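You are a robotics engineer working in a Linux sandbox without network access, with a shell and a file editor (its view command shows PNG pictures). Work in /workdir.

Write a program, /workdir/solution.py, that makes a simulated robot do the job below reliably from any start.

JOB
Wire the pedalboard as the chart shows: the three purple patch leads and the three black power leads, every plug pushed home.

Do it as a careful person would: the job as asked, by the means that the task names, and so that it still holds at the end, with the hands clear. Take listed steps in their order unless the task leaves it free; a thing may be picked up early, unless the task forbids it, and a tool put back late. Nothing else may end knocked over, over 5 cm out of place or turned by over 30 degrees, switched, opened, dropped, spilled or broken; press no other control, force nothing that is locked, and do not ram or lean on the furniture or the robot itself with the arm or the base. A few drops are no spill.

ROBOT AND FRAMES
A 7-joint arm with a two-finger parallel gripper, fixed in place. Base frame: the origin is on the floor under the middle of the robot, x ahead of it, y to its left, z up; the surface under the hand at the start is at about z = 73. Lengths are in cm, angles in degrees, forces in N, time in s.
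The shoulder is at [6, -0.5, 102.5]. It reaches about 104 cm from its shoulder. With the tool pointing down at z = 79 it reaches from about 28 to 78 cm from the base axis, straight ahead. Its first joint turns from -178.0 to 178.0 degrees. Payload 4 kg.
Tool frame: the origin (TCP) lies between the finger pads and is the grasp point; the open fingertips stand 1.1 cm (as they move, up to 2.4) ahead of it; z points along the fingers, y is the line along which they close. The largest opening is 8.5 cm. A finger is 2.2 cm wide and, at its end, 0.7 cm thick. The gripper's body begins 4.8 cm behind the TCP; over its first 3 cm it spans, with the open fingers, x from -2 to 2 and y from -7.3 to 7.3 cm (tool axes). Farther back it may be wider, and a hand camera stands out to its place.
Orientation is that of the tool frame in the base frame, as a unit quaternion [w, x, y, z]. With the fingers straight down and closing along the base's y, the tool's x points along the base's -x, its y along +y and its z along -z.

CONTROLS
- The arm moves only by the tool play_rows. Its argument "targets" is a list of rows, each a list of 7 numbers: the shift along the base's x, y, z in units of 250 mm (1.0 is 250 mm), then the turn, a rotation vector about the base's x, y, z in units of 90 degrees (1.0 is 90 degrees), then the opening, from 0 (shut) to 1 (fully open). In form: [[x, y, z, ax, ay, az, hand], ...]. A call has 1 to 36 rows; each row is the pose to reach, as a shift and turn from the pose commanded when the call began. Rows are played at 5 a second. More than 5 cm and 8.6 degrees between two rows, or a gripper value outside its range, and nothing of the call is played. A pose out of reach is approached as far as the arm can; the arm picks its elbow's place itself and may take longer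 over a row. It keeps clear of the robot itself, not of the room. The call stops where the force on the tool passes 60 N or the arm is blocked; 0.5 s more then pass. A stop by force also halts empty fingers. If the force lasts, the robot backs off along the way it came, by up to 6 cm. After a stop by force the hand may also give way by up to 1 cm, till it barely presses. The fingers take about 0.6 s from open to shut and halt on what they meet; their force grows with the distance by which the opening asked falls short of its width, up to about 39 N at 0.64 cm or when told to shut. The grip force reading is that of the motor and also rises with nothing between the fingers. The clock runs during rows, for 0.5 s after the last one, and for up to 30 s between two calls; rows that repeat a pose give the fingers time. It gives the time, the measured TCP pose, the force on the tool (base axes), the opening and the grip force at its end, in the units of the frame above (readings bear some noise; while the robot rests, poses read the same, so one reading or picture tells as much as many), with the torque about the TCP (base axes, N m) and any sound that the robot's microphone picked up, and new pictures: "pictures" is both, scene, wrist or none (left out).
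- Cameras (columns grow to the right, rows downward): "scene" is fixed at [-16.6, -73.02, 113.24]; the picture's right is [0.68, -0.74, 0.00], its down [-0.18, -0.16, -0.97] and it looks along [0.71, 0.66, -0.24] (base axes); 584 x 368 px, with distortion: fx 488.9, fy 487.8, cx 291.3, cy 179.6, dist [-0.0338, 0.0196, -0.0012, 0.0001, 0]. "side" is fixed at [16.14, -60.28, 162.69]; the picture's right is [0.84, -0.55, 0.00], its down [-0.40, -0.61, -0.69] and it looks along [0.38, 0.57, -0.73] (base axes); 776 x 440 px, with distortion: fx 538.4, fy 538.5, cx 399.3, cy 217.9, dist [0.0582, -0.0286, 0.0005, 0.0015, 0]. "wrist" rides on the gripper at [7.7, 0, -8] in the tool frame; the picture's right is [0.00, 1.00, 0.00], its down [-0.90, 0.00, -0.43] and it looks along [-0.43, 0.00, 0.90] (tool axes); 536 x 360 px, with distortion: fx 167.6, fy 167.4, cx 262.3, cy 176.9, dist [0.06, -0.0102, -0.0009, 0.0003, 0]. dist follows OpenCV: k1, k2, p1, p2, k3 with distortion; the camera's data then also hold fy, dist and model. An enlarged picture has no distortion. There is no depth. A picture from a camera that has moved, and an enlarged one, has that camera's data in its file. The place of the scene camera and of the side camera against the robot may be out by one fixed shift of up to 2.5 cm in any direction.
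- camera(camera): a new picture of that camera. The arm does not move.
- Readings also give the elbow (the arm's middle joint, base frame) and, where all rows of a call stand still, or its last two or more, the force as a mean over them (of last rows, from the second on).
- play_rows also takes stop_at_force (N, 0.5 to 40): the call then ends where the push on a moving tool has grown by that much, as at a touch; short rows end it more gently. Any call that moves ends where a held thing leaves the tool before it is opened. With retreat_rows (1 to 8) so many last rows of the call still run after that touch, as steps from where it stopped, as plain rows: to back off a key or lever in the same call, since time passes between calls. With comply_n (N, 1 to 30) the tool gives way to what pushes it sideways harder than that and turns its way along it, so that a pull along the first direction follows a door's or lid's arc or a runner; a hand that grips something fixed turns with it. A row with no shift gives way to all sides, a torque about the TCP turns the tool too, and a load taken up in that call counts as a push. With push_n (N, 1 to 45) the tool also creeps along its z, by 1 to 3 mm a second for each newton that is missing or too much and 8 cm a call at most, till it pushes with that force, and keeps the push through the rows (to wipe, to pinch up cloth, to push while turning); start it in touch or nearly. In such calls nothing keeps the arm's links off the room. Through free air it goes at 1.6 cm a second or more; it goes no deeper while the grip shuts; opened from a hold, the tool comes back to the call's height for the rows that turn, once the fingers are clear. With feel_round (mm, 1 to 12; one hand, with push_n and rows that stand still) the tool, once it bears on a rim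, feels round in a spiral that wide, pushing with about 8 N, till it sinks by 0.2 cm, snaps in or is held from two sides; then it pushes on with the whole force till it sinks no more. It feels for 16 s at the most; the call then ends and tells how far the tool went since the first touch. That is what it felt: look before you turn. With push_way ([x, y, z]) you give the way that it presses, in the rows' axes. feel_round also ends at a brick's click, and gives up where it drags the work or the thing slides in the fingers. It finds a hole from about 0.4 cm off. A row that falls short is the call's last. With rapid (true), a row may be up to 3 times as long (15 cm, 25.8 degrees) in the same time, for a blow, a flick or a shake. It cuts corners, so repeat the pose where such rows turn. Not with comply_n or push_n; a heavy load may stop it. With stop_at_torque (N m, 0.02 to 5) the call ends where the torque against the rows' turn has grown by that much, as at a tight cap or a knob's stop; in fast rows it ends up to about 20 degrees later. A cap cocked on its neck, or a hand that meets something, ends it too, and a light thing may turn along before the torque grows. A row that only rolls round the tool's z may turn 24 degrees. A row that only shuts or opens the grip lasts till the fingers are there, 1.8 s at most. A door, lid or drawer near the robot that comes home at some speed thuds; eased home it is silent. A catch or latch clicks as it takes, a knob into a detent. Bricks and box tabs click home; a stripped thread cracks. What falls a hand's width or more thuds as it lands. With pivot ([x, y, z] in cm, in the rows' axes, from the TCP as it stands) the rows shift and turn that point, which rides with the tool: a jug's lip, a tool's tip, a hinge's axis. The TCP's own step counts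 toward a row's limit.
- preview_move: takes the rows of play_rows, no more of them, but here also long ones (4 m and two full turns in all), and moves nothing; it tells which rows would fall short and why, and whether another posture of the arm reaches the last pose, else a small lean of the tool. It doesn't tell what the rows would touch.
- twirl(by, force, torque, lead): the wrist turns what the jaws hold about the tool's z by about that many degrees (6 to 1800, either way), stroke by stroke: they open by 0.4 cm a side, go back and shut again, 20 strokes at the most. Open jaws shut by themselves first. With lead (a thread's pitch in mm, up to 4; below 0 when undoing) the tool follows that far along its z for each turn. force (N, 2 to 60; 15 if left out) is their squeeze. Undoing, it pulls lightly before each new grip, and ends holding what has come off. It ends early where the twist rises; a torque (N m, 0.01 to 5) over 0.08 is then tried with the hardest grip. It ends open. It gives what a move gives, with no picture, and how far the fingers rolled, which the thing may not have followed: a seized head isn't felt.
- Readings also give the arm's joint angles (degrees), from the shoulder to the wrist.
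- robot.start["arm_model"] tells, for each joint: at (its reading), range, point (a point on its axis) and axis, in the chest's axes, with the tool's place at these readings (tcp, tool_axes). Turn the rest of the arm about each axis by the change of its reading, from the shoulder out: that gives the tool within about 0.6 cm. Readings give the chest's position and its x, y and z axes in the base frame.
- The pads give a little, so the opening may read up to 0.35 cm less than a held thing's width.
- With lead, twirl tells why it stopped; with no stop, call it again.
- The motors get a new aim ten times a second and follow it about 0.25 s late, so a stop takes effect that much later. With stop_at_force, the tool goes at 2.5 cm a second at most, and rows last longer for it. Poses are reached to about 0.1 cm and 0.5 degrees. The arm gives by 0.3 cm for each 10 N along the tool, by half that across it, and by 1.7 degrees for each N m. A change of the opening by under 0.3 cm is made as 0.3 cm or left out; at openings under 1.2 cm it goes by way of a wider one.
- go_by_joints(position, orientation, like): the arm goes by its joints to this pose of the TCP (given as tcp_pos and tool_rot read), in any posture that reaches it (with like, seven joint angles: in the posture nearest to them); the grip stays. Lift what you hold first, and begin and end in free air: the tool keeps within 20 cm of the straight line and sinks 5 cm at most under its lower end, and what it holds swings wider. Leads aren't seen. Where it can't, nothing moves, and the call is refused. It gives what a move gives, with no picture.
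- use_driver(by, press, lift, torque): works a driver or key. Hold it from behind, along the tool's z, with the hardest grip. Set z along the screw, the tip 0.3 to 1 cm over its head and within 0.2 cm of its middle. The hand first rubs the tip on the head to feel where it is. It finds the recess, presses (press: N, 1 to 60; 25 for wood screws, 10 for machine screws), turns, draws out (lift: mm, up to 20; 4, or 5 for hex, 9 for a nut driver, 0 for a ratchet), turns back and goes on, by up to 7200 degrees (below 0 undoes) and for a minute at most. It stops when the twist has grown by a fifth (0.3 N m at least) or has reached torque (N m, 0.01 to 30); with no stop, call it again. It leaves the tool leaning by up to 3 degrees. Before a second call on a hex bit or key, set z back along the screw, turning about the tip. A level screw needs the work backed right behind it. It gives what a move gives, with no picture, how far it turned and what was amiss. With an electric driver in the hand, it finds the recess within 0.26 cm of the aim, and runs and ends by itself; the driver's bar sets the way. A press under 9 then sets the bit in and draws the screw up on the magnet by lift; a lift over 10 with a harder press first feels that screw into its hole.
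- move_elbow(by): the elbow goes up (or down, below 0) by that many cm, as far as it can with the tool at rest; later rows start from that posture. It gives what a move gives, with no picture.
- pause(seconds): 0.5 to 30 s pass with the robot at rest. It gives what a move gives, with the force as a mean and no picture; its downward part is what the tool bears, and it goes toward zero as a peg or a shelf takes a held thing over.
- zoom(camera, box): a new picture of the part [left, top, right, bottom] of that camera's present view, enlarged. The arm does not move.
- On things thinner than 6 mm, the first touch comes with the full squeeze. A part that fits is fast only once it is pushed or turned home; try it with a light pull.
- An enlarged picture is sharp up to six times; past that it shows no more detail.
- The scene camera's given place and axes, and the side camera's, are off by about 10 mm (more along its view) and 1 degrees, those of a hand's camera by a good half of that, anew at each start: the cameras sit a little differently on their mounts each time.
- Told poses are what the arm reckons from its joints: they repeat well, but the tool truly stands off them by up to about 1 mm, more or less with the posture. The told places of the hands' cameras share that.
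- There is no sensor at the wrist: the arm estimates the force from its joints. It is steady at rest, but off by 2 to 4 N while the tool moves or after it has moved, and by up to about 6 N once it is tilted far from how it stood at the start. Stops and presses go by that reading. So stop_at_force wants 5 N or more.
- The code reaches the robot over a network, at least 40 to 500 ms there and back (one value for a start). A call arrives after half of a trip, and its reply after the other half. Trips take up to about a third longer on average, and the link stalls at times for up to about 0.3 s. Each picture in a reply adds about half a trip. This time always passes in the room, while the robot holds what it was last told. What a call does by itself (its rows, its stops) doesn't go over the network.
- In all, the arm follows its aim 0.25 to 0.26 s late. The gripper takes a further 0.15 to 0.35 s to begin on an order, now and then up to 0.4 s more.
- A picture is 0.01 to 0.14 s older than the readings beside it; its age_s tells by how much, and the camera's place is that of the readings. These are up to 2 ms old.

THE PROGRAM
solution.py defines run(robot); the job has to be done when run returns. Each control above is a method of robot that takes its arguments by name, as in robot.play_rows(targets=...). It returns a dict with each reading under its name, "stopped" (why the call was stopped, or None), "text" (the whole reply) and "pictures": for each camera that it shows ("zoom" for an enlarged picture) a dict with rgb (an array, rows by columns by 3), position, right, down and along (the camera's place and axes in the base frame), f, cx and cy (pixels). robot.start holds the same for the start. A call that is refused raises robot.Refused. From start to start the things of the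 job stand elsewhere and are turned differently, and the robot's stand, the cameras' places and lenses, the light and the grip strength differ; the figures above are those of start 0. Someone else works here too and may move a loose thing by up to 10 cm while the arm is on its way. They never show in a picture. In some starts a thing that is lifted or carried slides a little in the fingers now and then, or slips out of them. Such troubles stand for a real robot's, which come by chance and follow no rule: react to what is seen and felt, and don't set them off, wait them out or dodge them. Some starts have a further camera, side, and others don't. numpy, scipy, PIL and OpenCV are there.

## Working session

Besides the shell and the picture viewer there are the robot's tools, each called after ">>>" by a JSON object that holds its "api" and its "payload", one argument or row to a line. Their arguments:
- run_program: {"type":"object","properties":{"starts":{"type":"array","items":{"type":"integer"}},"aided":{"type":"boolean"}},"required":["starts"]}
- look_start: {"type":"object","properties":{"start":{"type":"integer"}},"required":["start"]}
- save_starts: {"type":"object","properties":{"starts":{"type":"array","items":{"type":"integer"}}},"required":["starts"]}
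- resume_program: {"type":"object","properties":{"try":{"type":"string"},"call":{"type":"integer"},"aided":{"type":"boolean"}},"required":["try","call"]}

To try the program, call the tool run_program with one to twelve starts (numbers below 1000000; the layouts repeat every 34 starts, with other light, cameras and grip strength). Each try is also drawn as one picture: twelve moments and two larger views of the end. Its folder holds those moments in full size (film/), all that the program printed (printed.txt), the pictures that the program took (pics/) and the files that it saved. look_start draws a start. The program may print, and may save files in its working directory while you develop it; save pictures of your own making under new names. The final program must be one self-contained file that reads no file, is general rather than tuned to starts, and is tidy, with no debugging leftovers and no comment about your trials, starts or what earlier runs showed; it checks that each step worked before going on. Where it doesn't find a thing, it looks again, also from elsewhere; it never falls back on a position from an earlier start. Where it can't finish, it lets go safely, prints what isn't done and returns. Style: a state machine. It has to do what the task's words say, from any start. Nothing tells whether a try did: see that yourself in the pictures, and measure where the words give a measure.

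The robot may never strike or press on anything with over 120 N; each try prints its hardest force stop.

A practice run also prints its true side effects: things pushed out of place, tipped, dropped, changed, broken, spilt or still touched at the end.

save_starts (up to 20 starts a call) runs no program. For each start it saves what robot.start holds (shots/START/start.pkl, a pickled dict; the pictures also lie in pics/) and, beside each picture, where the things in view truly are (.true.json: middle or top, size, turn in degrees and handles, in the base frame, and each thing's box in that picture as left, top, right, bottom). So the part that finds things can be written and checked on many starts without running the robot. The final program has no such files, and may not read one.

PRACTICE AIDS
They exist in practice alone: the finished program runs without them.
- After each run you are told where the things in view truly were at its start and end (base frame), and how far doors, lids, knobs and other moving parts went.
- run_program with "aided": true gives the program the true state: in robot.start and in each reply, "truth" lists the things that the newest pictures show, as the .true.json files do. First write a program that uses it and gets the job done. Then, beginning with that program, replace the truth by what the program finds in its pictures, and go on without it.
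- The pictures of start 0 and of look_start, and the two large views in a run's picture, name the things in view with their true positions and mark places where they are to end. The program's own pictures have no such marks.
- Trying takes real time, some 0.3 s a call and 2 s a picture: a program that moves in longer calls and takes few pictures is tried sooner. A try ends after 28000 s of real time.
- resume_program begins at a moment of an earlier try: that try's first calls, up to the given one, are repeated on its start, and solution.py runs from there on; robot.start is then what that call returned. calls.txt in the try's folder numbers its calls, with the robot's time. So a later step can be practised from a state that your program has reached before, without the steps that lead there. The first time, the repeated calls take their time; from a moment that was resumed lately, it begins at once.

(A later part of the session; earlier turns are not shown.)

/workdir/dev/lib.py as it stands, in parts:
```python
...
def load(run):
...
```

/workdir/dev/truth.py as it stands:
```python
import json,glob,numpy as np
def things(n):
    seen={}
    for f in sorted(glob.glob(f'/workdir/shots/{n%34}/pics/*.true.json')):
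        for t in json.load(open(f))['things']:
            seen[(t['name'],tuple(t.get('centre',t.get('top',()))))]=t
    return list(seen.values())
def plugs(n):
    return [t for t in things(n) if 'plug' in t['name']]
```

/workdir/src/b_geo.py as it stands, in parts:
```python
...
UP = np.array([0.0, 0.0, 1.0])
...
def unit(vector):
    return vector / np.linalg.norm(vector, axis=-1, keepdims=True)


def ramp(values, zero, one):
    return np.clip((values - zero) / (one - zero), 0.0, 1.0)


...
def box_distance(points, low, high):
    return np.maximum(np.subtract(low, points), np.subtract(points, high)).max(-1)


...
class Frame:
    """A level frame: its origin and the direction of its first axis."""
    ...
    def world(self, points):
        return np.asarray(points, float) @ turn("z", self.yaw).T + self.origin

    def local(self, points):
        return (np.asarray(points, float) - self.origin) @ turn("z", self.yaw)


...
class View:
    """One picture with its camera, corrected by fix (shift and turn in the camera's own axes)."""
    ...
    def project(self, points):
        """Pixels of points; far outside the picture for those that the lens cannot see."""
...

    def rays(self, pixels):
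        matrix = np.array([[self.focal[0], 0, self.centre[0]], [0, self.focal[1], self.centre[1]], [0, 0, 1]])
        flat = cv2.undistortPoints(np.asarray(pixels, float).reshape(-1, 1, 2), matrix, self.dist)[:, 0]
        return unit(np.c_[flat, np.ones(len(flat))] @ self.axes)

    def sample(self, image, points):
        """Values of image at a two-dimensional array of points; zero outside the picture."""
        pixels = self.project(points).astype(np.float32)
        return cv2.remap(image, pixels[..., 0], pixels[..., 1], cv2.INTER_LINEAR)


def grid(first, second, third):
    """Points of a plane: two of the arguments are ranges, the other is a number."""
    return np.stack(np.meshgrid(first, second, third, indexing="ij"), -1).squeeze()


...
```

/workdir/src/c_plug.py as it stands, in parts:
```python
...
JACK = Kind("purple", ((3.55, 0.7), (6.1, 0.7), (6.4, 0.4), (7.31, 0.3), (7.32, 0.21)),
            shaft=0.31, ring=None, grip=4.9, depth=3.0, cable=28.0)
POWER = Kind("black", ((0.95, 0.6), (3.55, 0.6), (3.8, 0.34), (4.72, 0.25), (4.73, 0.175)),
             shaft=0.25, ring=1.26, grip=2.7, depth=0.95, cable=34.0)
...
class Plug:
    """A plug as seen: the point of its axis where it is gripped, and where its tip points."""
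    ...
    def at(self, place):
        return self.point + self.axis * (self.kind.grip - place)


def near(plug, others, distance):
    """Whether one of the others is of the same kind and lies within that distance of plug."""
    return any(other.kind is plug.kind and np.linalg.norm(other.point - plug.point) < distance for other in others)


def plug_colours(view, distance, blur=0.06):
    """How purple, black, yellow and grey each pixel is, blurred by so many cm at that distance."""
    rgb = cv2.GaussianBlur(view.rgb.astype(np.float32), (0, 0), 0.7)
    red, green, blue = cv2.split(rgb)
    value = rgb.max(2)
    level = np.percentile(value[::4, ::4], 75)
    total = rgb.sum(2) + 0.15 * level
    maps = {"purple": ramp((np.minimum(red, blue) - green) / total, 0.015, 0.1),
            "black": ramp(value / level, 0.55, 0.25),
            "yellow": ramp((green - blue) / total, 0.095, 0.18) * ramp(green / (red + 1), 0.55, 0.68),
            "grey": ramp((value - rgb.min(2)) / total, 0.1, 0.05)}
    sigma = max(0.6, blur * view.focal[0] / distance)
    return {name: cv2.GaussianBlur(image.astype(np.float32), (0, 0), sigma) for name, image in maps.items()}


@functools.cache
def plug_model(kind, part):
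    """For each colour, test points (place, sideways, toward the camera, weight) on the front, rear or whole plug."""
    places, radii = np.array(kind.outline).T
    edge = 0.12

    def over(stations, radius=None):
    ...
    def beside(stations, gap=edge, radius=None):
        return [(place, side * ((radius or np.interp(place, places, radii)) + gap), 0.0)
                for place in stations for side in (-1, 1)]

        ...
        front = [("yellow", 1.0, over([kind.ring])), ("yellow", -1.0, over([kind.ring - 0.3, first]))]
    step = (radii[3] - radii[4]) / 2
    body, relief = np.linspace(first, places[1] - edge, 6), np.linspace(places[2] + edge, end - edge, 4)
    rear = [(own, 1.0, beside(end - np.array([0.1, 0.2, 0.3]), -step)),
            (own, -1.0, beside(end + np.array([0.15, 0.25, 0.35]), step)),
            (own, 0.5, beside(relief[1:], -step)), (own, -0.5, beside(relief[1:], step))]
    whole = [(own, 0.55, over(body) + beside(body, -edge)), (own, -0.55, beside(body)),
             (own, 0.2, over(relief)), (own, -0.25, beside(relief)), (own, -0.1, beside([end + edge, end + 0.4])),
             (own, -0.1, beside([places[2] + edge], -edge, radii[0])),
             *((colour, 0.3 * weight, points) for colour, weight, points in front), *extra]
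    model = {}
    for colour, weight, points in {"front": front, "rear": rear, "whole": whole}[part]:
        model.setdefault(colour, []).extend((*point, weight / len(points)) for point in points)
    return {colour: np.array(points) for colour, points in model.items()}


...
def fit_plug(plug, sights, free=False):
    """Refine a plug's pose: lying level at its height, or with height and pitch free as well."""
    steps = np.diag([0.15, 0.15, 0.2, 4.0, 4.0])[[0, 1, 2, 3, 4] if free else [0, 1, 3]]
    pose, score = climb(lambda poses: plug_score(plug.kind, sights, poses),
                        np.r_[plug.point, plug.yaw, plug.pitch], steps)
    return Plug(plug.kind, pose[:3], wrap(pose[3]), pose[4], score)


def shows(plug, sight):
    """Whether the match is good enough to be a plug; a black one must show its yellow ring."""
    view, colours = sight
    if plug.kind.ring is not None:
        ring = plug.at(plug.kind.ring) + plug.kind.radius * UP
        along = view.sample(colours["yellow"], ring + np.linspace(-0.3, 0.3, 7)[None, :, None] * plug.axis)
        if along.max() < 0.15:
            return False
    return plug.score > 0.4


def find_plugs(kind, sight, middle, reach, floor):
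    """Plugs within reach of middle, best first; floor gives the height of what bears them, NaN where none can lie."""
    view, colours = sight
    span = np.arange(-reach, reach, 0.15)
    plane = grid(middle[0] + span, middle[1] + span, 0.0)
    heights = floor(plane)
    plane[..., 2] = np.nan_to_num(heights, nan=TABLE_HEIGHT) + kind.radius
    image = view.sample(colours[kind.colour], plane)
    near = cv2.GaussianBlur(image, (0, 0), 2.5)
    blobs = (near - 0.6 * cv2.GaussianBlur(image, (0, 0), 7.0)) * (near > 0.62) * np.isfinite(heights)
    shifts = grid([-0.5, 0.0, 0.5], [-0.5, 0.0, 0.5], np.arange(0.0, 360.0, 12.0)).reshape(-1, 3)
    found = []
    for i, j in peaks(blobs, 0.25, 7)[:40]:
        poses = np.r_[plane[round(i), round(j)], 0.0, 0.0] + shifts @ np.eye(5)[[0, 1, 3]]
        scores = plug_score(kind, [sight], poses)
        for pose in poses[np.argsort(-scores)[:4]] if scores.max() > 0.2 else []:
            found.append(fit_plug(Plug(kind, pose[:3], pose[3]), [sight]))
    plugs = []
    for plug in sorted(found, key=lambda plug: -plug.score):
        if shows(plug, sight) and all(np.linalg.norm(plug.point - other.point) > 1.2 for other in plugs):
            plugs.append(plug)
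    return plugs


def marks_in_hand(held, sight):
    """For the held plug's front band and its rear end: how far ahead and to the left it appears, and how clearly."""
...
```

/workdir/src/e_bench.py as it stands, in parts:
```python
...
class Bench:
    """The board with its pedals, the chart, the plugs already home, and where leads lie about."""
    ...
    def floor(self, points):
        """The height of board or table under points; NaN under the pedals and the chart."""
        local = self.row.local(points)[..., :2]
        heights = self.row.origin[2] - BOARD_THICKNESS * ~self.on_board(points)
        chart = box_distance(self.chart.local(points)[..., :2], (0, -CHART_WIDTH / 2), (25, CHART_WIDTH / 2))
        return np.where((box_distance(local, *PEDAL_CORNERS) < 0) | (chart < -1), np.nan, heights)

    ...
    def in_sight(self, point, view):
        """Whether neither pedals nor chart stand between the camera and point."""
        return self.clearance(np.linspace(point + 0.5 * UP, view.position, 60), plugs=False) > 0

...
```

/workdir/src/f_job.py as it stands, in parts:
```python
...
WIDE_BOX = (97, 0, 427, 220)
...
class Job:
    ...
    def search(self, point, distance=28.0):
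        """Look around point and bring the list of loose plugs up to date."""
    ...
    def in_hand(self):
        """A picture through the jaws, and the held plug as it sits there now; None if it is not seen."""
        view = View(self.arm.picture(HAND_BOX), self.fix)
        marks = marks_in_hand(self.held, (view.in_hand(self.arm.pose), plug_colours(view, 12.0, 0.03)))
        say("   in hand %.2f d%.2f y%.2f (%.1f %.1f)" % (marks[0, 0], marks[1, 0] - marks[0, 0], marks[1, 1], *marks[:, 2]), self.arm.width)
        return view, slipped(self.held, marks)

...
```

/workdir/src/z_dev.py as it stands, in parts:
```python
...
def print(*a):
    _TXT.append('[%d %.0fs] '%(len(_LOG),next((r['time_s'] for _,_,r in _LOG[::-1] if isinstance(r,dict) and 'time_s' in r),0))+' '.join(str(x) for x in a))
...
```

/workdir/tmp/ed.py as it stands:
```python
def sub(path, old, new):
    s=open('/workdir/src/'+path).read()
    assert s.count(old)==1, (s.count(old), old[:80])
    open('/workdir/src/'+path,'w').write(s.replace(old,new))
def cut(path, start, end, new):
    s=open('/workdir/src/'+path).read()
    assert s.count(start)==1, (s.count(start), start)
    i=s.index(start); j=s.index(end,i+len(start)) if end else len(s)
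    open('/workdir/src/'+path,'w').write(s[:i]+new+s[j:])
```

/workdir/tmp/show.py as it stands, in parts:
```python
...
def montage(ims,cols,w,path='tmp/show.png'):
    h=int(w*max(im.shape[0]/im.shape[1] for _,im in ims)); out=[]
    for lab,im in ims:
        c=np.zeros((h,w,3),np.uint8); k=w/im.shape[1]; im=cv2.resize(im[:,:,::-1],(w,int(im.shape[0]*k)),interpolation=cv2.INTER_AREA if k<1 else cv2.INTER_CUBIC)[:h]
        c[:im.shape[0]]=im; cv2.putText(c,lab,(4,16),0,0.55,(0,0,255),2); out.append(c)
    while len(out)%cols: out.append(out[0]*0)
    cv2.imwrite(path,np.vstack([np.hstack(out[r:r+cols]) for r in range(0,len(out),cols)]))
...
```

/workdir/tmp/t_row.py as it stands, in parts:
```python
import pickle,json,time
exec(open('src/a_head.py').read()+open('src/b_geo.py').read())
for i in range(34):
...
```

```bash
cd /workdir && grep -n "^\[\(7[0-9]\|8[0-9]\|9[0-9]\|10[0-9]\|11[0-9]\) " runs/014_start12/notes.txt | cut -d: -f2- | cut -c1-110; grep "^\[\(36[0-9]\|37[0-9]\|38[0-9]\|50[0-9]\) " runs/014_start12/notes.txt | cut -c1-110; python3 tmp/show.py 4 400 014_start9:57,80,85,380,402,407 014_start12:81,87,369,375,381,501
```

```text
[71 133s] BOOST OUT plug [-12.    2.8   0.7] 48 free 0.08 1 score 0.99 0.99 
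[76 141s]    grasp True [0. 0. 0.] short -0.01 width 1.28
[78 143s]    in hand 0.04 d-0.10 y0.03 (0.8 1.2) 1.28
[81 149s]    in hand -0.04 d-0.12 y0.06 (0.7 1.3) 1.28
[81 149s]    socket [0.05 0.01]
[83 152s]    stop 0.25
[84 153s]    MISS
[87 156s]    in hand -0.02 d0.01 y0.00 (0.9 1.3) 1.28
[87 156s]    socket [0.03 0.01]
[89 160s]    stop 1.21
[90 161s]    MISS
[93 164s]    in hand -0.01 d-0.01 y0.03 (0.8 1.2) 1.28
[93 164s]    socket [-0.04 -0.  ]
[95 167s]    stop 0.11
[96 168s]    MISS
[99 171s]    put down [-9. 11.  1.] 0
[105 182s]    grasp True [0. 0. 0.] short 0.02 width 1.28
[107 184s]    in hand -0.18 d-0.07 y0.06 (1.0 1.3) 1.28
[110 189s]    in hand -0.13 d-0.11 y0.04 (0.7 1.2) 1.28
[110 189s]    socket [ 0.05 -0.02]
[112 193s]    stop 1.92
[113 195s]    press 3.05 9 4 snap
[362 610s]    grasp True [0. 0. 0.] short -0.02 width 1.28
[364 611s]    in hand 0.07 d-0.13 y-0.06 (0.5 1.2) 1.28
[369 629s]    in hand 0.13 d-0.15 y0.05 (1.0 1.3) 1.28
[369 629s]    socket [ 0.01 -0.03]
[371 632s]    stop 0.19
[372 633s]    MISS
[375 636s]    in hand -0.00 d-0.02 y0.02 (1.0 1.3) 1.28
[375 636s]    socket [-0.02  0.01]
[377 640s]    stop 1.21
[378 641s]    MISS
[381 644s]    in hand -0.05 d-0.00 y0.00 (1.0 1.3) 1.28
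[381 644s]    socket [-0.01  0.02]
[383 647s]    stop 0.06
[384 648s]    MISS
[387 651s]    put down [-8. 18.  1.] 0
[503 842s]    in hand 0.14 d-0.07 y0.08 (0.8 1.3) 1.31
[503 842s]    socket [-0.06  0.02]
[505 846s]    stop 1.59
[506 848s]    press 2.20 19 3 
[507 850s]    press 2.83 11 -0 
[508 850s]    press 3.03 10 0 
[509 852s]    press 3.24 11 0 snap
```

View /workdir/tmp/show.png

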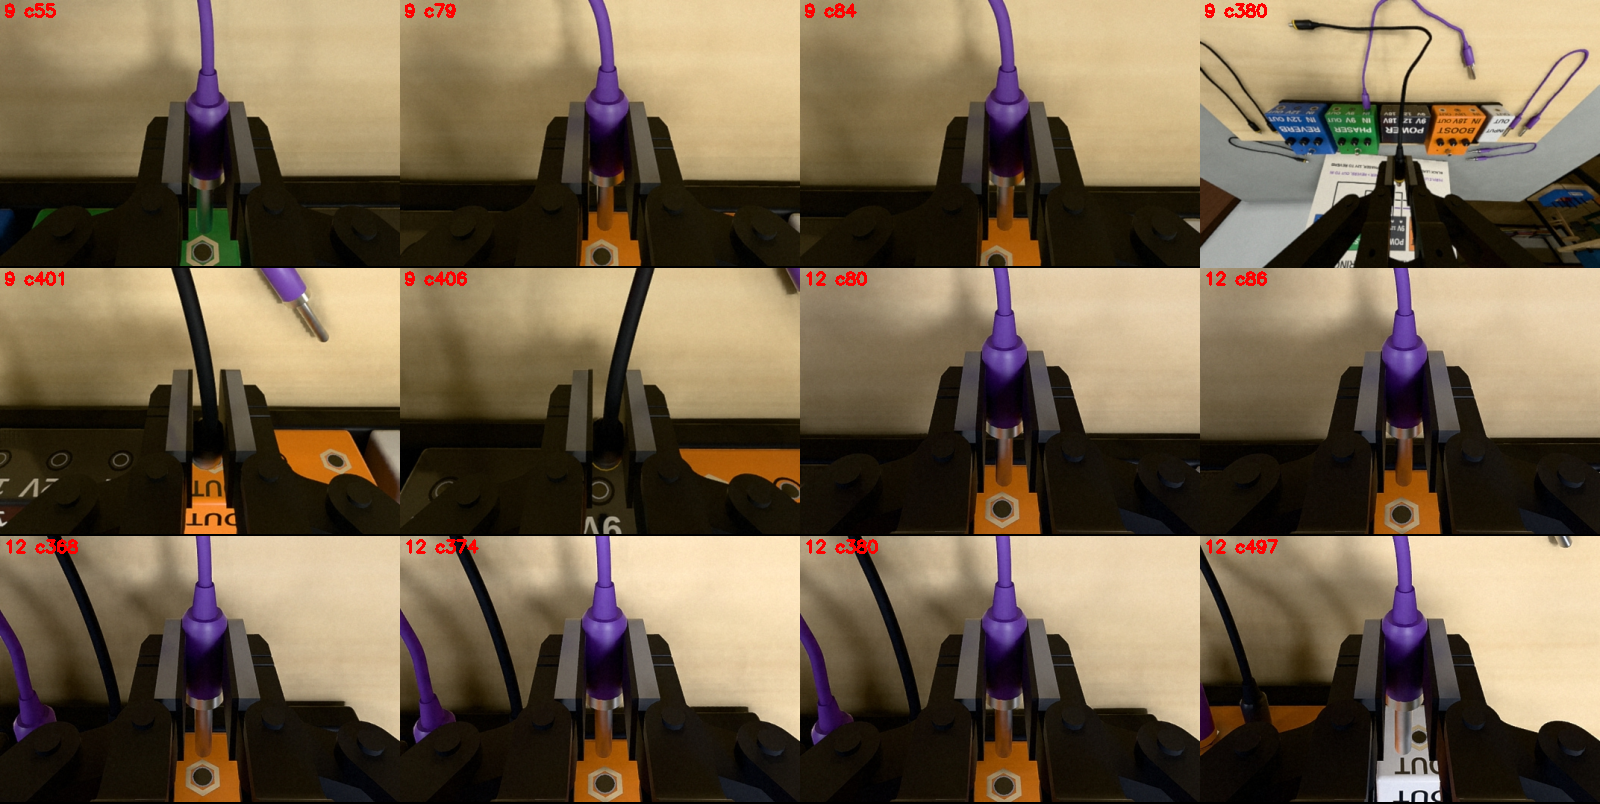

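```bash
cd /workdir && python3 - <<'EOF'
import sys; sys.path.insert(0,'dev')
from lib import *
for n in (0,1,3,4,5,6,7,8,9,10,11,12):
    L=pickle.load(open(f'runs/014_start{n}/log.pkl','rb')); p=L[0][2]['pictures']['wrist']; S=pickle.load(open(f'runs/014_start{n}/state.pkl','rb'))
    print(n,p['f'],p['cx'],p['cy'],cv2.imdecode(p['jpg'],1).shape,S['fix'],np.round(S['origin'],2),list(L[0][2]['pictures']))
EOF
python3 tmp/show.py 4 400 014_start7:29,35,37 014_start8:29,35,37 014_start4:24,31 014_start5:35,29,24 014_start3:249
```

```text
0 167.6 262.3 176.9 (360, 536, 3) [-0.3   0.06  0.08 -0.08  0.68  0.22] [47.06  6.58 74.11] ['scene', 'wrist', 'side']
1 167.6 262.3 176.9 (360, 536, 3) [ 0.3  -0.02 -0.14  0.06  0.14 -0.23] [35.31 38.28 74.12] ['scene', 'wrist', 'side']
3 167.6 262.3 176.9 (360, 536, 3) [ 0.32 -0.02 -0.45  0.42 -0.28  0.01] [46.94 16.28 74.13] ['scene', 'wrist', 'side']
4 167.6 262.3 176.9 (360, 536, 3) [-0.19 -0.53 -0.51 -0.34 -0.07  0.27] [41.65 37.53 74.1 ] ['scene', 'wrist', 'side']
5 167.6 262.3 176.9 (360, 536, 3) [-0.26 -0.12 -1.19 -0.87  0.21  0.06] [46.96 -9.84 74.23] ['scene', 'wrist', 'side']
6 167.6 262.3 176.9 (360, 536, 3) [-0.06  0.22  0.6  -0.31  0.77 -0.26] [ 47.2  -10.77  74.12] ['scene', 'wrist', 'side']
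7 167.6 262.3 176.9 (360, 536, 3) [-0.37 -0.19 -0.    0.14 -0.34 -0.79] [47.56  3.54 74.1 ] ['scene', 'wrist', 'side']
8 167.6 262.3 176.9 (360, 536, 3) [ 0.19  0.2  -0.8   0.01  0.06  0.02] [42.41 32.15 74.09] ['scene', 'wrist', 'side']
9 167.6 262.3 176.9 (360, 536, 3) [-0.44 -0.54  0.1   0.2   0.48 -0.21] [32.87 39.14 74.06] ['scene', 'wrist', 'side']
10 167.6 262.3 176.9 (360, 536, 3) [ 0.2  -0.29 -0.54  0.08 -0.19 -0.52] [46.01  0.23 74.13] ['scene', 'wrist', 'side']
11 167.6 262.3 176.9 (360, 536, 3) [ 0.56  0.76 -0.4   0.12 -0.2  -0.45] [46.36  2.88 74.13] ['scene', 'wrist', 'side']
12 167.6 262.3 176.9 (360, 536, 3) [-0.26  0.13  0.55 -0.08  0.01  0.14] [46.83 -4.93 74.18] ['scene', 'wrist', 'side']
```

View /workdir/tmp/show.png

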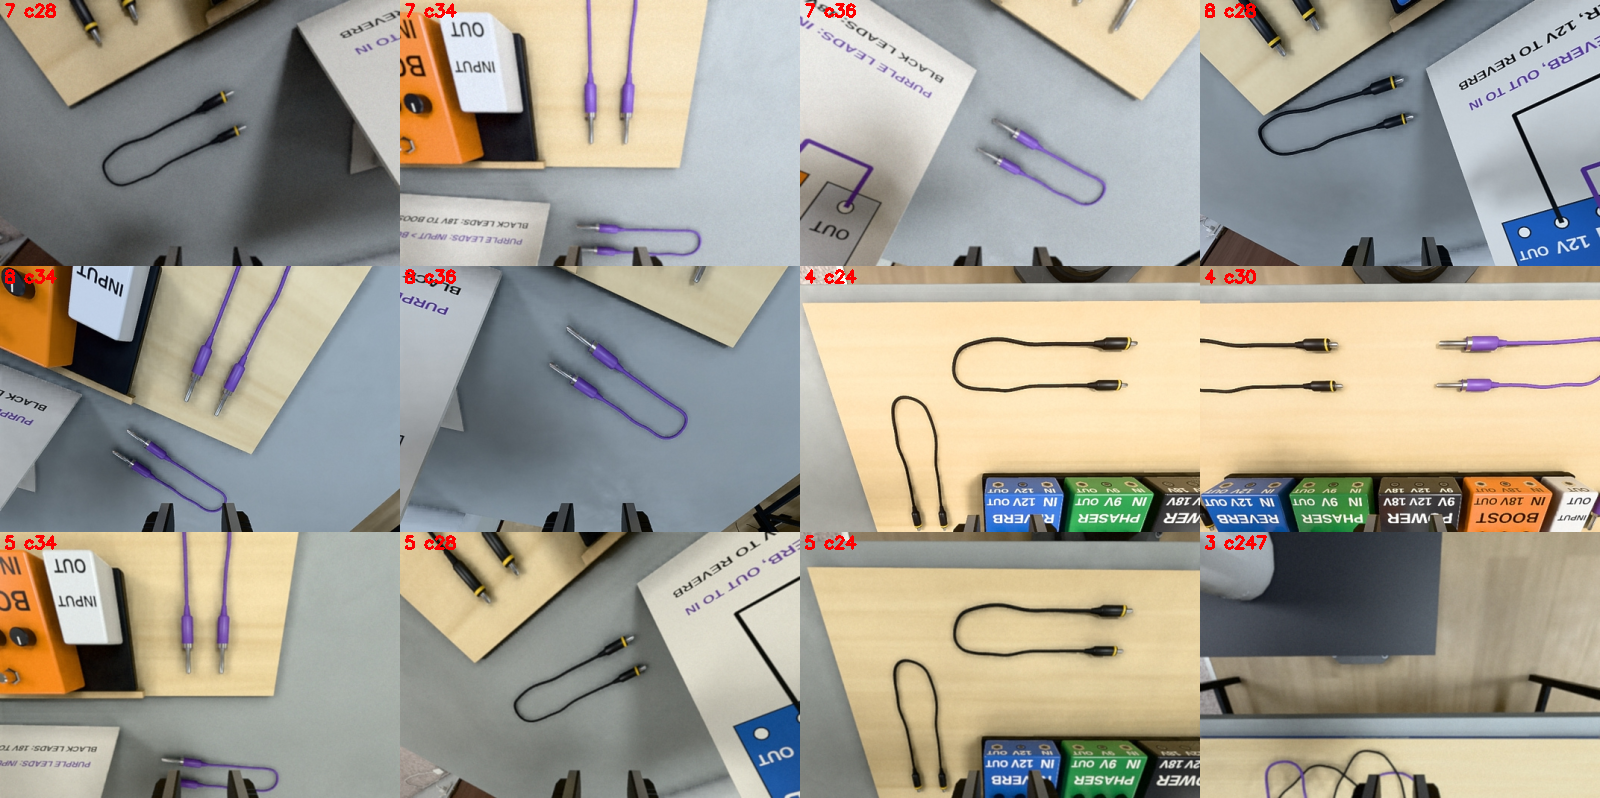

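```bash
cd /workdir && cat > tmp/mkset.py <<'EOF'
import sys; sys.path.insert(0,'dev')
from lib import *
# survey pictures with true plugs
D=[]
for d in sorted(glob.glob('runs/%s_start*'%sys.argv[1])):
    run=d.split('/')[1]; n=int(run.split('start')[1]); L,S,P,_=load(run)
    t=open(d+'/notes.txt').read(); import re
    m=re.search(r'row \[(.*?)\] (\S+)',t); row=Frame(np.array(m.group(1).split(),float),float(m.group(2)))
    c=int(re.search(r'\[(\d+) \d+s\] chart',t).group(1))
    W=[p for p in P if p['i']<c and p['box'] and tuple(p['box'])==WIDE_BOX][-7:]
    T=[]
    for t in truth.plugs(n):
        kind=JACK if 'purple' in t['name'] else POWER
        q=Plug(kind,np.array(t['centre'],float),t['yaw']+90); q.point=q.point-q.axis*(kind.grip-(3.2 if kind is JACK else 1.9)); T.append((kind.colour,q.point,q.yaw))
    if not any(np.linalg.norm(row.local(q[1])[:2]-(7.9,-38))<2 for q in T): T.append(('black',row.world([7.85,-38,0.6]),row.yaw))
    if not any(np.linalg.norm(row.local(q[1])[:2]-(7.9,-33.5))<2 for q in T): T.append(('black',row.world([7.85,-33.5,0.6]),row.yaw))
    for p,(u,v) in zip(W,((-9, -24), (10, -34), (23, -32), (-9, -2), (-9, 22), (10, 30), (24, 28))):
        pic={k:v for k,v in p['pic'].items() if k!='rgb'}
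        D.append(dict(run=run,i=p['i'],pic=pic,fix=S['fix'],row=(row.origin,row.yaw),chart=S['chart'],mid=row.world([u,v,0.]),T=T))
    print(run,len(T),end='; ')
pickle.dump(D,open('tmp/set%s.pkl'%sys.argv[1],'wb'))
EOF
python3 tmp/mkset.py 014; cat > tmp/t_det.py <<'EOF'
import sys; sys.path.insert(0,'dev')
from lib import *
K={'purple':JACK,'black':POWER}; good={'purple':[],'black':[]}; t0=time.time(); cnt=0
for f in sys.argv[1:]:
  for d in pickle.load(open('tmp/set%s.pkl'%f,'rb')):
    pic=dict(d['pic'],rgb=cv2.imdecode(d['pic']['jpg'],1)[:,:,::-1].copy()); v=View(pic,d['fix']); v.rgb=v.rgb[:int(v.centre[1]+0.13*v.focal[1])]
    row=Frame(*d['row']); b=Bench(row); b.chart=Frame(*d['chart'])
    dist=np.linalg.norm(d['mid']-v.position); s=(v,plug_colours(v,dist)); out=[]; cnt+=1
    T=[Plug(K[c],p,y) for c,p,y in d['T']]
    F=[p for k in(JACK,POWER) for p in find_plugs(k,s,d['mid'],30.,b.floor) if b.in_sight(p.point,v)]
    for p in F:
        if near(p,T,1.0): good[p.kind.colour].append(p.score)
        else: out.append('FALSE %s%s %.2f'%(p.kind.colour[0],np.round(row.local(p.point)[:2]),p.score))
    size=np.array(v.rgb.shape[1::-1])
    for t in T:
        if not near(t,F,1.0) and box_distance(v.project([t.at(0),t.at(t.kind.length)]),(0,0),size).max()<-3 and np.linalg.norm(t.point-d['mid'])<17:
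            q=fit_plug(t,[s]); out.append('miss %s%s %.2f sight%d floor%d'%(t.kind.colour[0],np.round(row.local(t.point)[:2]),q.score,b.in_sight(t.point,v),np.isfinite(b.floor(t.point))))
    if out: print(d['run'],d['i'],' | '.join(out))
for k,g in good.items(): print(k,len(g),np.percentile(g,[0,5,25,50,75]))
print((time.time()-t0)/cnt)
EOF
python3 tmp/t_det.py 014
```

```text
014_start0 12; 014_start1 11; 014_start10 12; 014_start11 12; 014_start12 12; 014_start3 12; 014_start4 12; 014_start5 12; 014_start6 12; 014_start7 12; 014_start8 12; 014_start9 12; 014_start0 32 FALSE p[ 4. 32.] 0.69
014_start1 28 FALSE b[ 14. -28.] 0.44
014_start1 30 miss p[-11.   7.] 0.68 sight1 floor1
014_start1 32 FALSE p[ 4. 28.] 0.54 | FALSE p[ 4. 32.] 0.52
014_start1 34 FALSE p[18. 32.] 0.60
014_start10 32 FALSE p[ 4. 28.] 0.60 | FALSE p[ 4. 32.] 0.57
014_start11 28 FALSE b[ 14. -25.] 0.53
014_start12 33 FALSE p[ 4. 28.] 0.71 | FALSE p[ 4. 33.] 0.68
014_start12 35 FALSE p[ 4. 32.] 0.52 | FALSE p[ 4. 28.] 0.52
014_start3 31 FALSE b[-22.  -6.] 0.47 | FALSE b[-22.  -8.] 0.43 | miss p[-11.   7.] 0.62 sight1 floor1 | miss p[-16.   7.] 0.72 sight1 floor1
014_start4 24 FALSE b[-22. -13.] 0.44 | FALSE b[-22. -18.] 0.44
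014_start4 30 FALSE b[-22.   2.] 0.45 | FALSE b[-22.  -3.] 0.42
014_start4 32 FALSE p[ 4. 28.] 0.67 | FALSE p[ 4. 32.] 0.64
014_start5 24 FALSE b[-22. -11.] 0.46 | FALSE b[-22. -20.] 0.45 | FALSE b[-22. -14.] 0.45 | FALSE b[-22.  -9.] 0.43
014_start5 28 FALSE b[ 14. -24.] 0.45
014_start5 32 FALSE p[ 4. 28.] 0.69
014_start6 32 FALSE p[ 4. 28.] 0.72 | FALSE p[ 4. 32.] 0.70
014_start7 24 FALSE b[  2. -37.] 0.41
014_start7 30 miss p[-11.   7.] 0.72 sight1 floor1
014_start7 36 miss p[27. 30.] 0.52 sight1 floor1 | miss p[23. 31.] 0.56 sight1 floor1
014_start8 30 miss p[-11.   7.] 0.64 sight1 floor1 | miss p[-16.   7.] 0.71 sight1 floor1
014_start8 32 FALSE p[ 4. 28.] 0.60 | FALSE p[ 4. 32.] 0.56
014_start8 36 miss p[23. 26.] 0.69 sight1 floor1 | miss p[19. 27.] 0.70 sight1 floor1
014_start9 32 FALSE p[ 3. 28.] 0.55 | FALSE p[ 3. 32.] 0.52
purple 112 [0.4  0.49 0.72 0.82 0.97]
black 129 [0.42 0.54 0.7  0.78 0.83]
0.17914519707361856
```

```bash
cd /workdir && cat > tmp/t_col.py <<'EOF'
import sys; sys.path.insert(0,'dev')
from lib import *
K={'purple':JACK,'black':POWER}; R={}; ims=[]
for d in pickle.load(open('tmp/set014.pkl','rb')):
    pic=dict(d['pic'],rgb=cv2.imdecode(d['pic']['jpg'],1)[:,:,::-1].copy()); v=View(pic,d['fix']); v.rgb=v.rgb[:int(v.centre[1]+0.13*v.focal[1])]
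    size=np.array(v.rgb.shape[1::-1]); row=Frame(*d['row']); lev=np.percentile(v.rgb.max(2),75)
    for c,p,y in d['T']:
        t=Plug(K[c],p,y)
        if box_distance(v.project([t.at(0),t.at(t.kind.length)]),(0,0),size).max()<-8 and np.linalg.norm(t.point-d['mid'])<15:
            key=(d['run'].split('start')[1],c[0],'T' if p[2]<74 else 'B')
            if key in R: continue
            fr=Frame(t.at(3.0),t.yaw); im=v.sample(v.rgb,fr.world(grid(np.arange(-5.5,3.7,0.05),np.arange(-1.6,1.6,0.05),0.))).transpose(1,0,2).copy()
            R[key]=1; ims.append((''.join(key),im))
ims.sort(key=lambda x:x[0][-2:])
montage(ims,8,200)
EOF
python3 tmp/t_col.py
```

```text
(no output)
```

View /workdir/tmp/show.png

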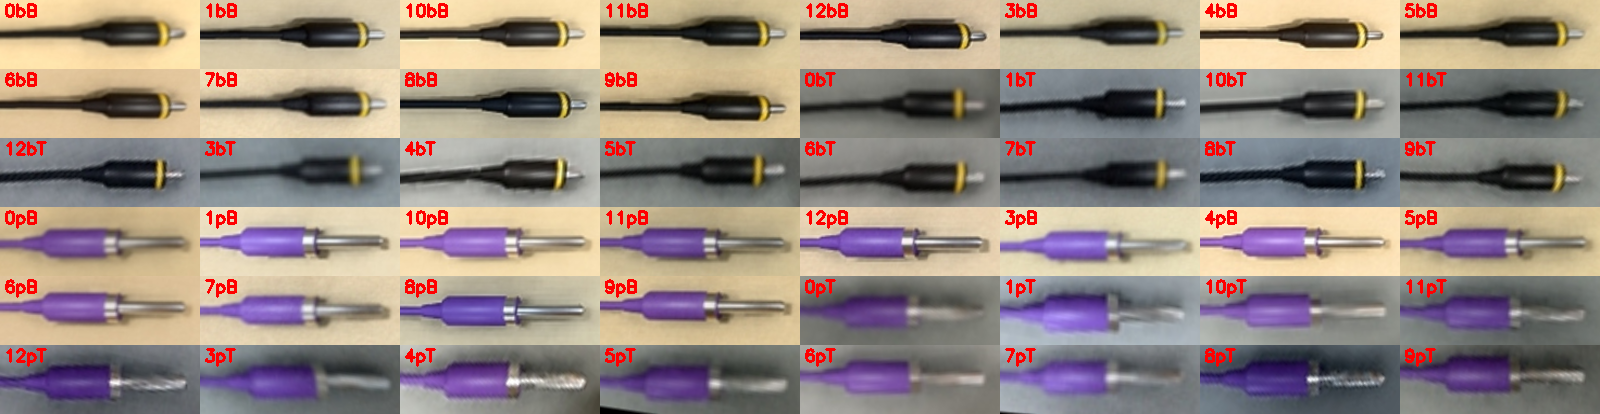

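```bash
cd /workdir && cp src/c_plug.py tmp/c_plug_old.py && python3 - <<'EOF'
import sys; sys.path.insert(0,'/workdir/tmp')
from ed import *
cut('c_plug.py','def plug_colours(','@functools.cache','''def plug_colours(view, distance, blur=0.06):
    """How purple, black, yellow and grey each pixel is against its surroundings, blurred by so many cm."""
    scale = view.focal[0] / distance
    rgb = cv2.GaussianBlur(view.rgb.astype(np.float32), (0, 0), max(0.7, 0.03 * scale))
    red, green, blue = cv2.split(rgb)
    value = rgb.max(2)
    total = rgb.sum(2) + 0.15 * np.percentile(value[::4, ::4], 75)

    def square(side):
        return np.ones((2 * round(side * scale / 2) + 1,) * 2, np.uint8)

    purple = ((red + blue) / 2 - green) / total * ramp(np.minimum(blue - green, red - 0.6 * green) / total, 0.0, 0.05)
    ground = cv2.morphologyEx(value, cv2.MORPH_CLOSE, square(2.4))
    maps = {"purple": ramp(purple / np.maximum(cv2.dilate(purple, square(0.6)), 0.11), 0.3, 0.7),
            "black": ramp(value / (ground + 1), 0.62, 0.32),
            "yellow": ramp((green - blue) / total, 0.095, 0.18) * ramp(green / (red + 1), 0.55, 0.68),
            "grey": ramp((value - rgb.min(2)) / total, 0.1, 0.05)}
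    return {name: cv2.GaussianBlur(image.astype(np.float32), (0, 0), max(0.6, blur * scale)) for name, image in maps.items()}


''')
sub('c_plug.py','''             (own, -0.1, beside([places[2] + edge], -edge, radii[0])),
''','''             (own, -0.1, beside([places[2] + edge], -edge, radii[0])),
             (own, -0.3, beside(places[0] - np.array([0.6, 1.0, 1.4]), -edge, radii[0])),
''')
cut('c_plug.py','def shows(','def find_plugs','''def shows(plug, sight):
    """Whether all of the plug lies in the picture and matches well enough; a black one must show its yellow ring."""
    view, colours = sight
    if not view.holds([plug.at(0), plug.at(plug.kind.length)]):
        return False
    if plug.kind.ring is not None:
        ring = plug.at(plug.kind.ring) + plug.kind.radius * UP
        along = view.sample(colours["yellow"], ring + np.linspace(-0.3, 0.3, 7)[None, :, None] * plug.axis)
        if along.max() < 0.15:
            return False
    return plug.score > 0.4


''')
sub('b_geo.py','''    def rays(self, pixels):
        matrix = np.array([[self.focal[0], 0, self.centre[0]], [0, self.focal[1], self.centre[1]], [0, 0, 1]])
        flat = cv2.undistortPoints(np.asarray(pixels, float).reshape(-1, 1, 2), matrix, self.dist)[:, 0]
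        return unit(np.c_[flat, np.ones(len(flat))] @ self.axes)
''','''    def holds(self, points):
        return box_distance(self.project(points), (0, 0), self.rgb.shape[1::-1]).max() < 0
''')
EOF
python3 tmp/t_det.py 014
```

```text
014_start1 34 FALSE p[18. 32.] 0.87
014_start1 36 FALSE p[18. 32.] 0.95
014_start11 28 FALSE b[ 14. -25.] 0.43
014_start4 30 FALSE b[-22.  -1.] 0.40
014_start4 32 FALSE p[ 5. 27.] 0.41 | FALSE b[-22.  17.] 0.49
purple 118 [0.41 0.83 0.91 1.01 1.06]
black 120 [0.5  0.7  0.76 0.8  0.84]
0.1725177310761951
```

```bash
cd /workdir && cat > tmp/t_hand2.py <<'EOF'
import sys; sys.path.insert(0,'dev')
from lib import *
for run in sys.argv[1:]:
    L,S,P,row=load(run); out={JACK:[],POWER:[]}
    for p in P:
        if p['box'] and tuple(p['box'])==(204, 160, 324, 290):
            kind=JACK if p['width']>1.2 else POWER
            held=Plug(kind,np.array([0,0,-1.7 if kind is JACK else -1.78]),0.0)
            m=marks_in_hand(held,(p['view'].in_hand(p['pose']),plug_colours(p['view'],12,0.03)))
            out[kind].append((m[0,0],m[1,0]-m[0,0],m[0,2],m[1,2]))
    print(run[9:],*['%s f%s d%s s%s'%(k.colour[0],np.percentile(np.array(o)[:,0],[15,50,85]),np.percentile(np.array(o)[:,1],[15,50,85]),np.percentile(np.array(o)[:,2:],10,axis=0)) for k,o in out.items()])
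EOF
python3 tmp/t_hand2.py 014_start{0,1,3,4,5,6,7,8,9,10,11,12}; python3 - <<'EOF'
import sys; sys.path.insert(0,'dev')
from lib import *
ims=[]
for n in (9,5,11,6):
    L,S,P,row=load(f'014_start{n}')
    p=[p for p in P if p['box'] is None][-1]; v=p['view'].in_hand(p['pose']); im=v.rgb.copy()
    im=np.clip((im/255.)**0.5*255,0,255).astype(np.uint8)
    im=cv2.resize(im[200:350,190:340],None,fx=3,fy=3)
    for z in(-2.3,-1.7,-1.1):
        x,y=v.project([6.4,0,z]); cv2.circle(im,(int((x-190)*3),int((y-200)*3)),3,(255,0,0),-1)
    ims.append((str(n),im))
montage(ims,4,350)
EOF
```

```text
0 p f[-0.12 -0.09 -0.03] d[0.16 0.18 0.22] s[0.6  0.75] b f[-0.09 -0.06  0.08] d[-0.1  -0.02  0.  ] s[0.53 1.14]
1 p f[-0.16 -0.08  0.15] d[0.07 0.1  0.13] s[0.44 0.85] b f[-0.1  -0.03  0.18] d[-0.25 -0.07 -0.01] s[0.67 1.07]
3 p f[-0.14 -0.06  0.21] d[0.12 0.14 0.19] s[0.68 0.77] b f[-0.11 -0.01  0.06] d[-0.04 -0.02 -0.01] s[0.58 1.09]
4 p f[-0.13 -0.03  0.21] d[0.08 0.1  0.13] s[0.54 0.84] b f[-0.25 -0.11  0.02] d[-0.05 -0.02  0.16] s[0.65 1.03]
5 p f[-0.07 -0.04  0.  ] d[-0.    0.13  0.16] s[0.51 0.68] b f[-0.17 -0.05  0.02] d[-0.07 -0.04 -0.01] s[0.47 1.04]
6 p f[-0.1  -0.06 -0.01] d[0.05 0.1  0.12] s[0.16 0.34] b f[-0.1  -0.01  0.12] d[-0.13 -0.05 -0.03] s[0.55 1.12]
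7 p f[-0.19 -0.05  0.02] d[0.12 0.15 0.25] s[0.54 0.7 ] b f[-0.17 -0.02  0.06] d[-0.06 -0.03  0.06] s[0.58 1.11]
8 p f[-0.05  0.    0.04] d[0.1  0.12 0.13] s[0.64 0.88] b f[-0.07 -0.01  0.62] d[-0.07 -0.05 -0.04] s[0.74 0.91]
9 p f[-0.19 -0.07  0.22] d[0.06 0.09 0.18] s[0.65 0.88] b f[-0.37 -0.16  0.06] d[-0.18 -0.07 -0.01] s[0.41 0.93]
10 p f[-0.11 -0.06 -0.01] d[0.07 0.12 0.14] s[0.49 0.8 ] b f[-0.1  -0.05  0.01] d[-0.08 -0.05 -0.04] s[0.74 1.06]
11 p f[-0.11 -0.01  0.09] d[0.1  0.15 0.18] s[0.6  0.74] b f[-0.11 -0.02  0.12] d[-0.07 -0.06 -0.02] s[0.66 1.08]
12 p f[-0.12 -0.02  0.12] d[0.01 0.07 0.12] s[0.25 0.62] b f[-0.02  0.09  0.35] d[-0.11 -0.1  -0.08] s[0.87 1.06]
```

View /workdir/tmp/show.png

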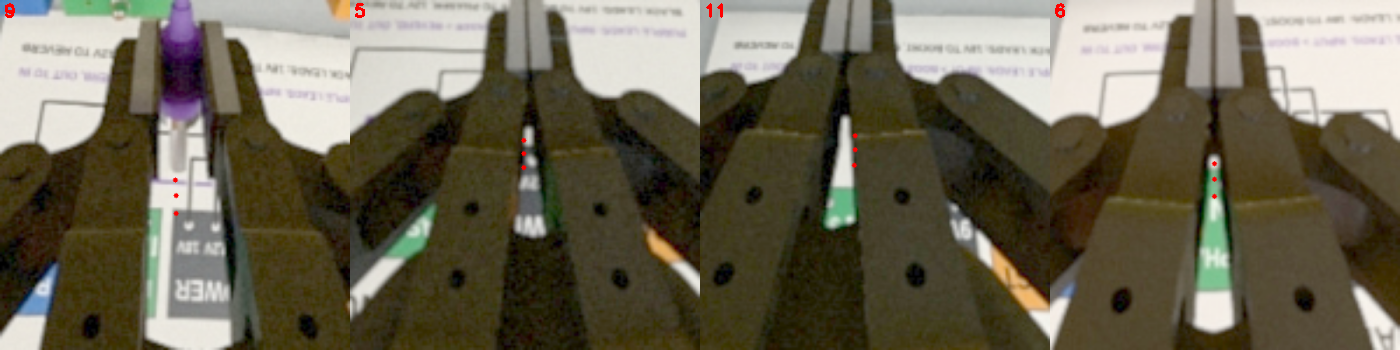

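```bash
cd /workdir && ls runs/014_start5 runs/014_start5/film; python3 - <<'EOF'
import sys,glob; sys.path.insert(0,'dev')
from lib import *
ims=[]
for n in (0,1,3,4,5,6,7,8,9,10,11,12):
    f=sorted(glob.glob(f'runs/014_start{n}/film/*.png')); a=cv2.imread(f[0]); b=cv2.imread(f[-1])
    ims.append((str(n),cv2.addWeighted(a,0.5,b,0.5,0)[:,:,::-1]))
print(a.shape); montage(ims,4,480)
print([ (t['name']) for t in truth.things(5)])
EOF
```

```text
runs/014_start5:
calls.txt
film
film.png
log.pkl
notes.txt
pics
printed.txt
solution.py
state.pkl

runs/014_start5/film:
00_0s.png
01_41s.png
02_75s.png
03_122s.png
04_156s.png
05_196s.png
06_252s.png
07_314s.png
08_389s.png
09_537s.png
10_664s.png
11_788s.png
(400, 640, 3)
['purple patch lead', 'purple jack plug', 'purple jack plug', 'purple patch lead', 'purple jack plug', 'purple jack plug', 'purple patch lead', 'purple jack plug', 'purple jack plug', 'black power lead', 'black power plug', 'black power plug', 'black power lead', 'black power plug', 'black power plug', 'black power lead']
```

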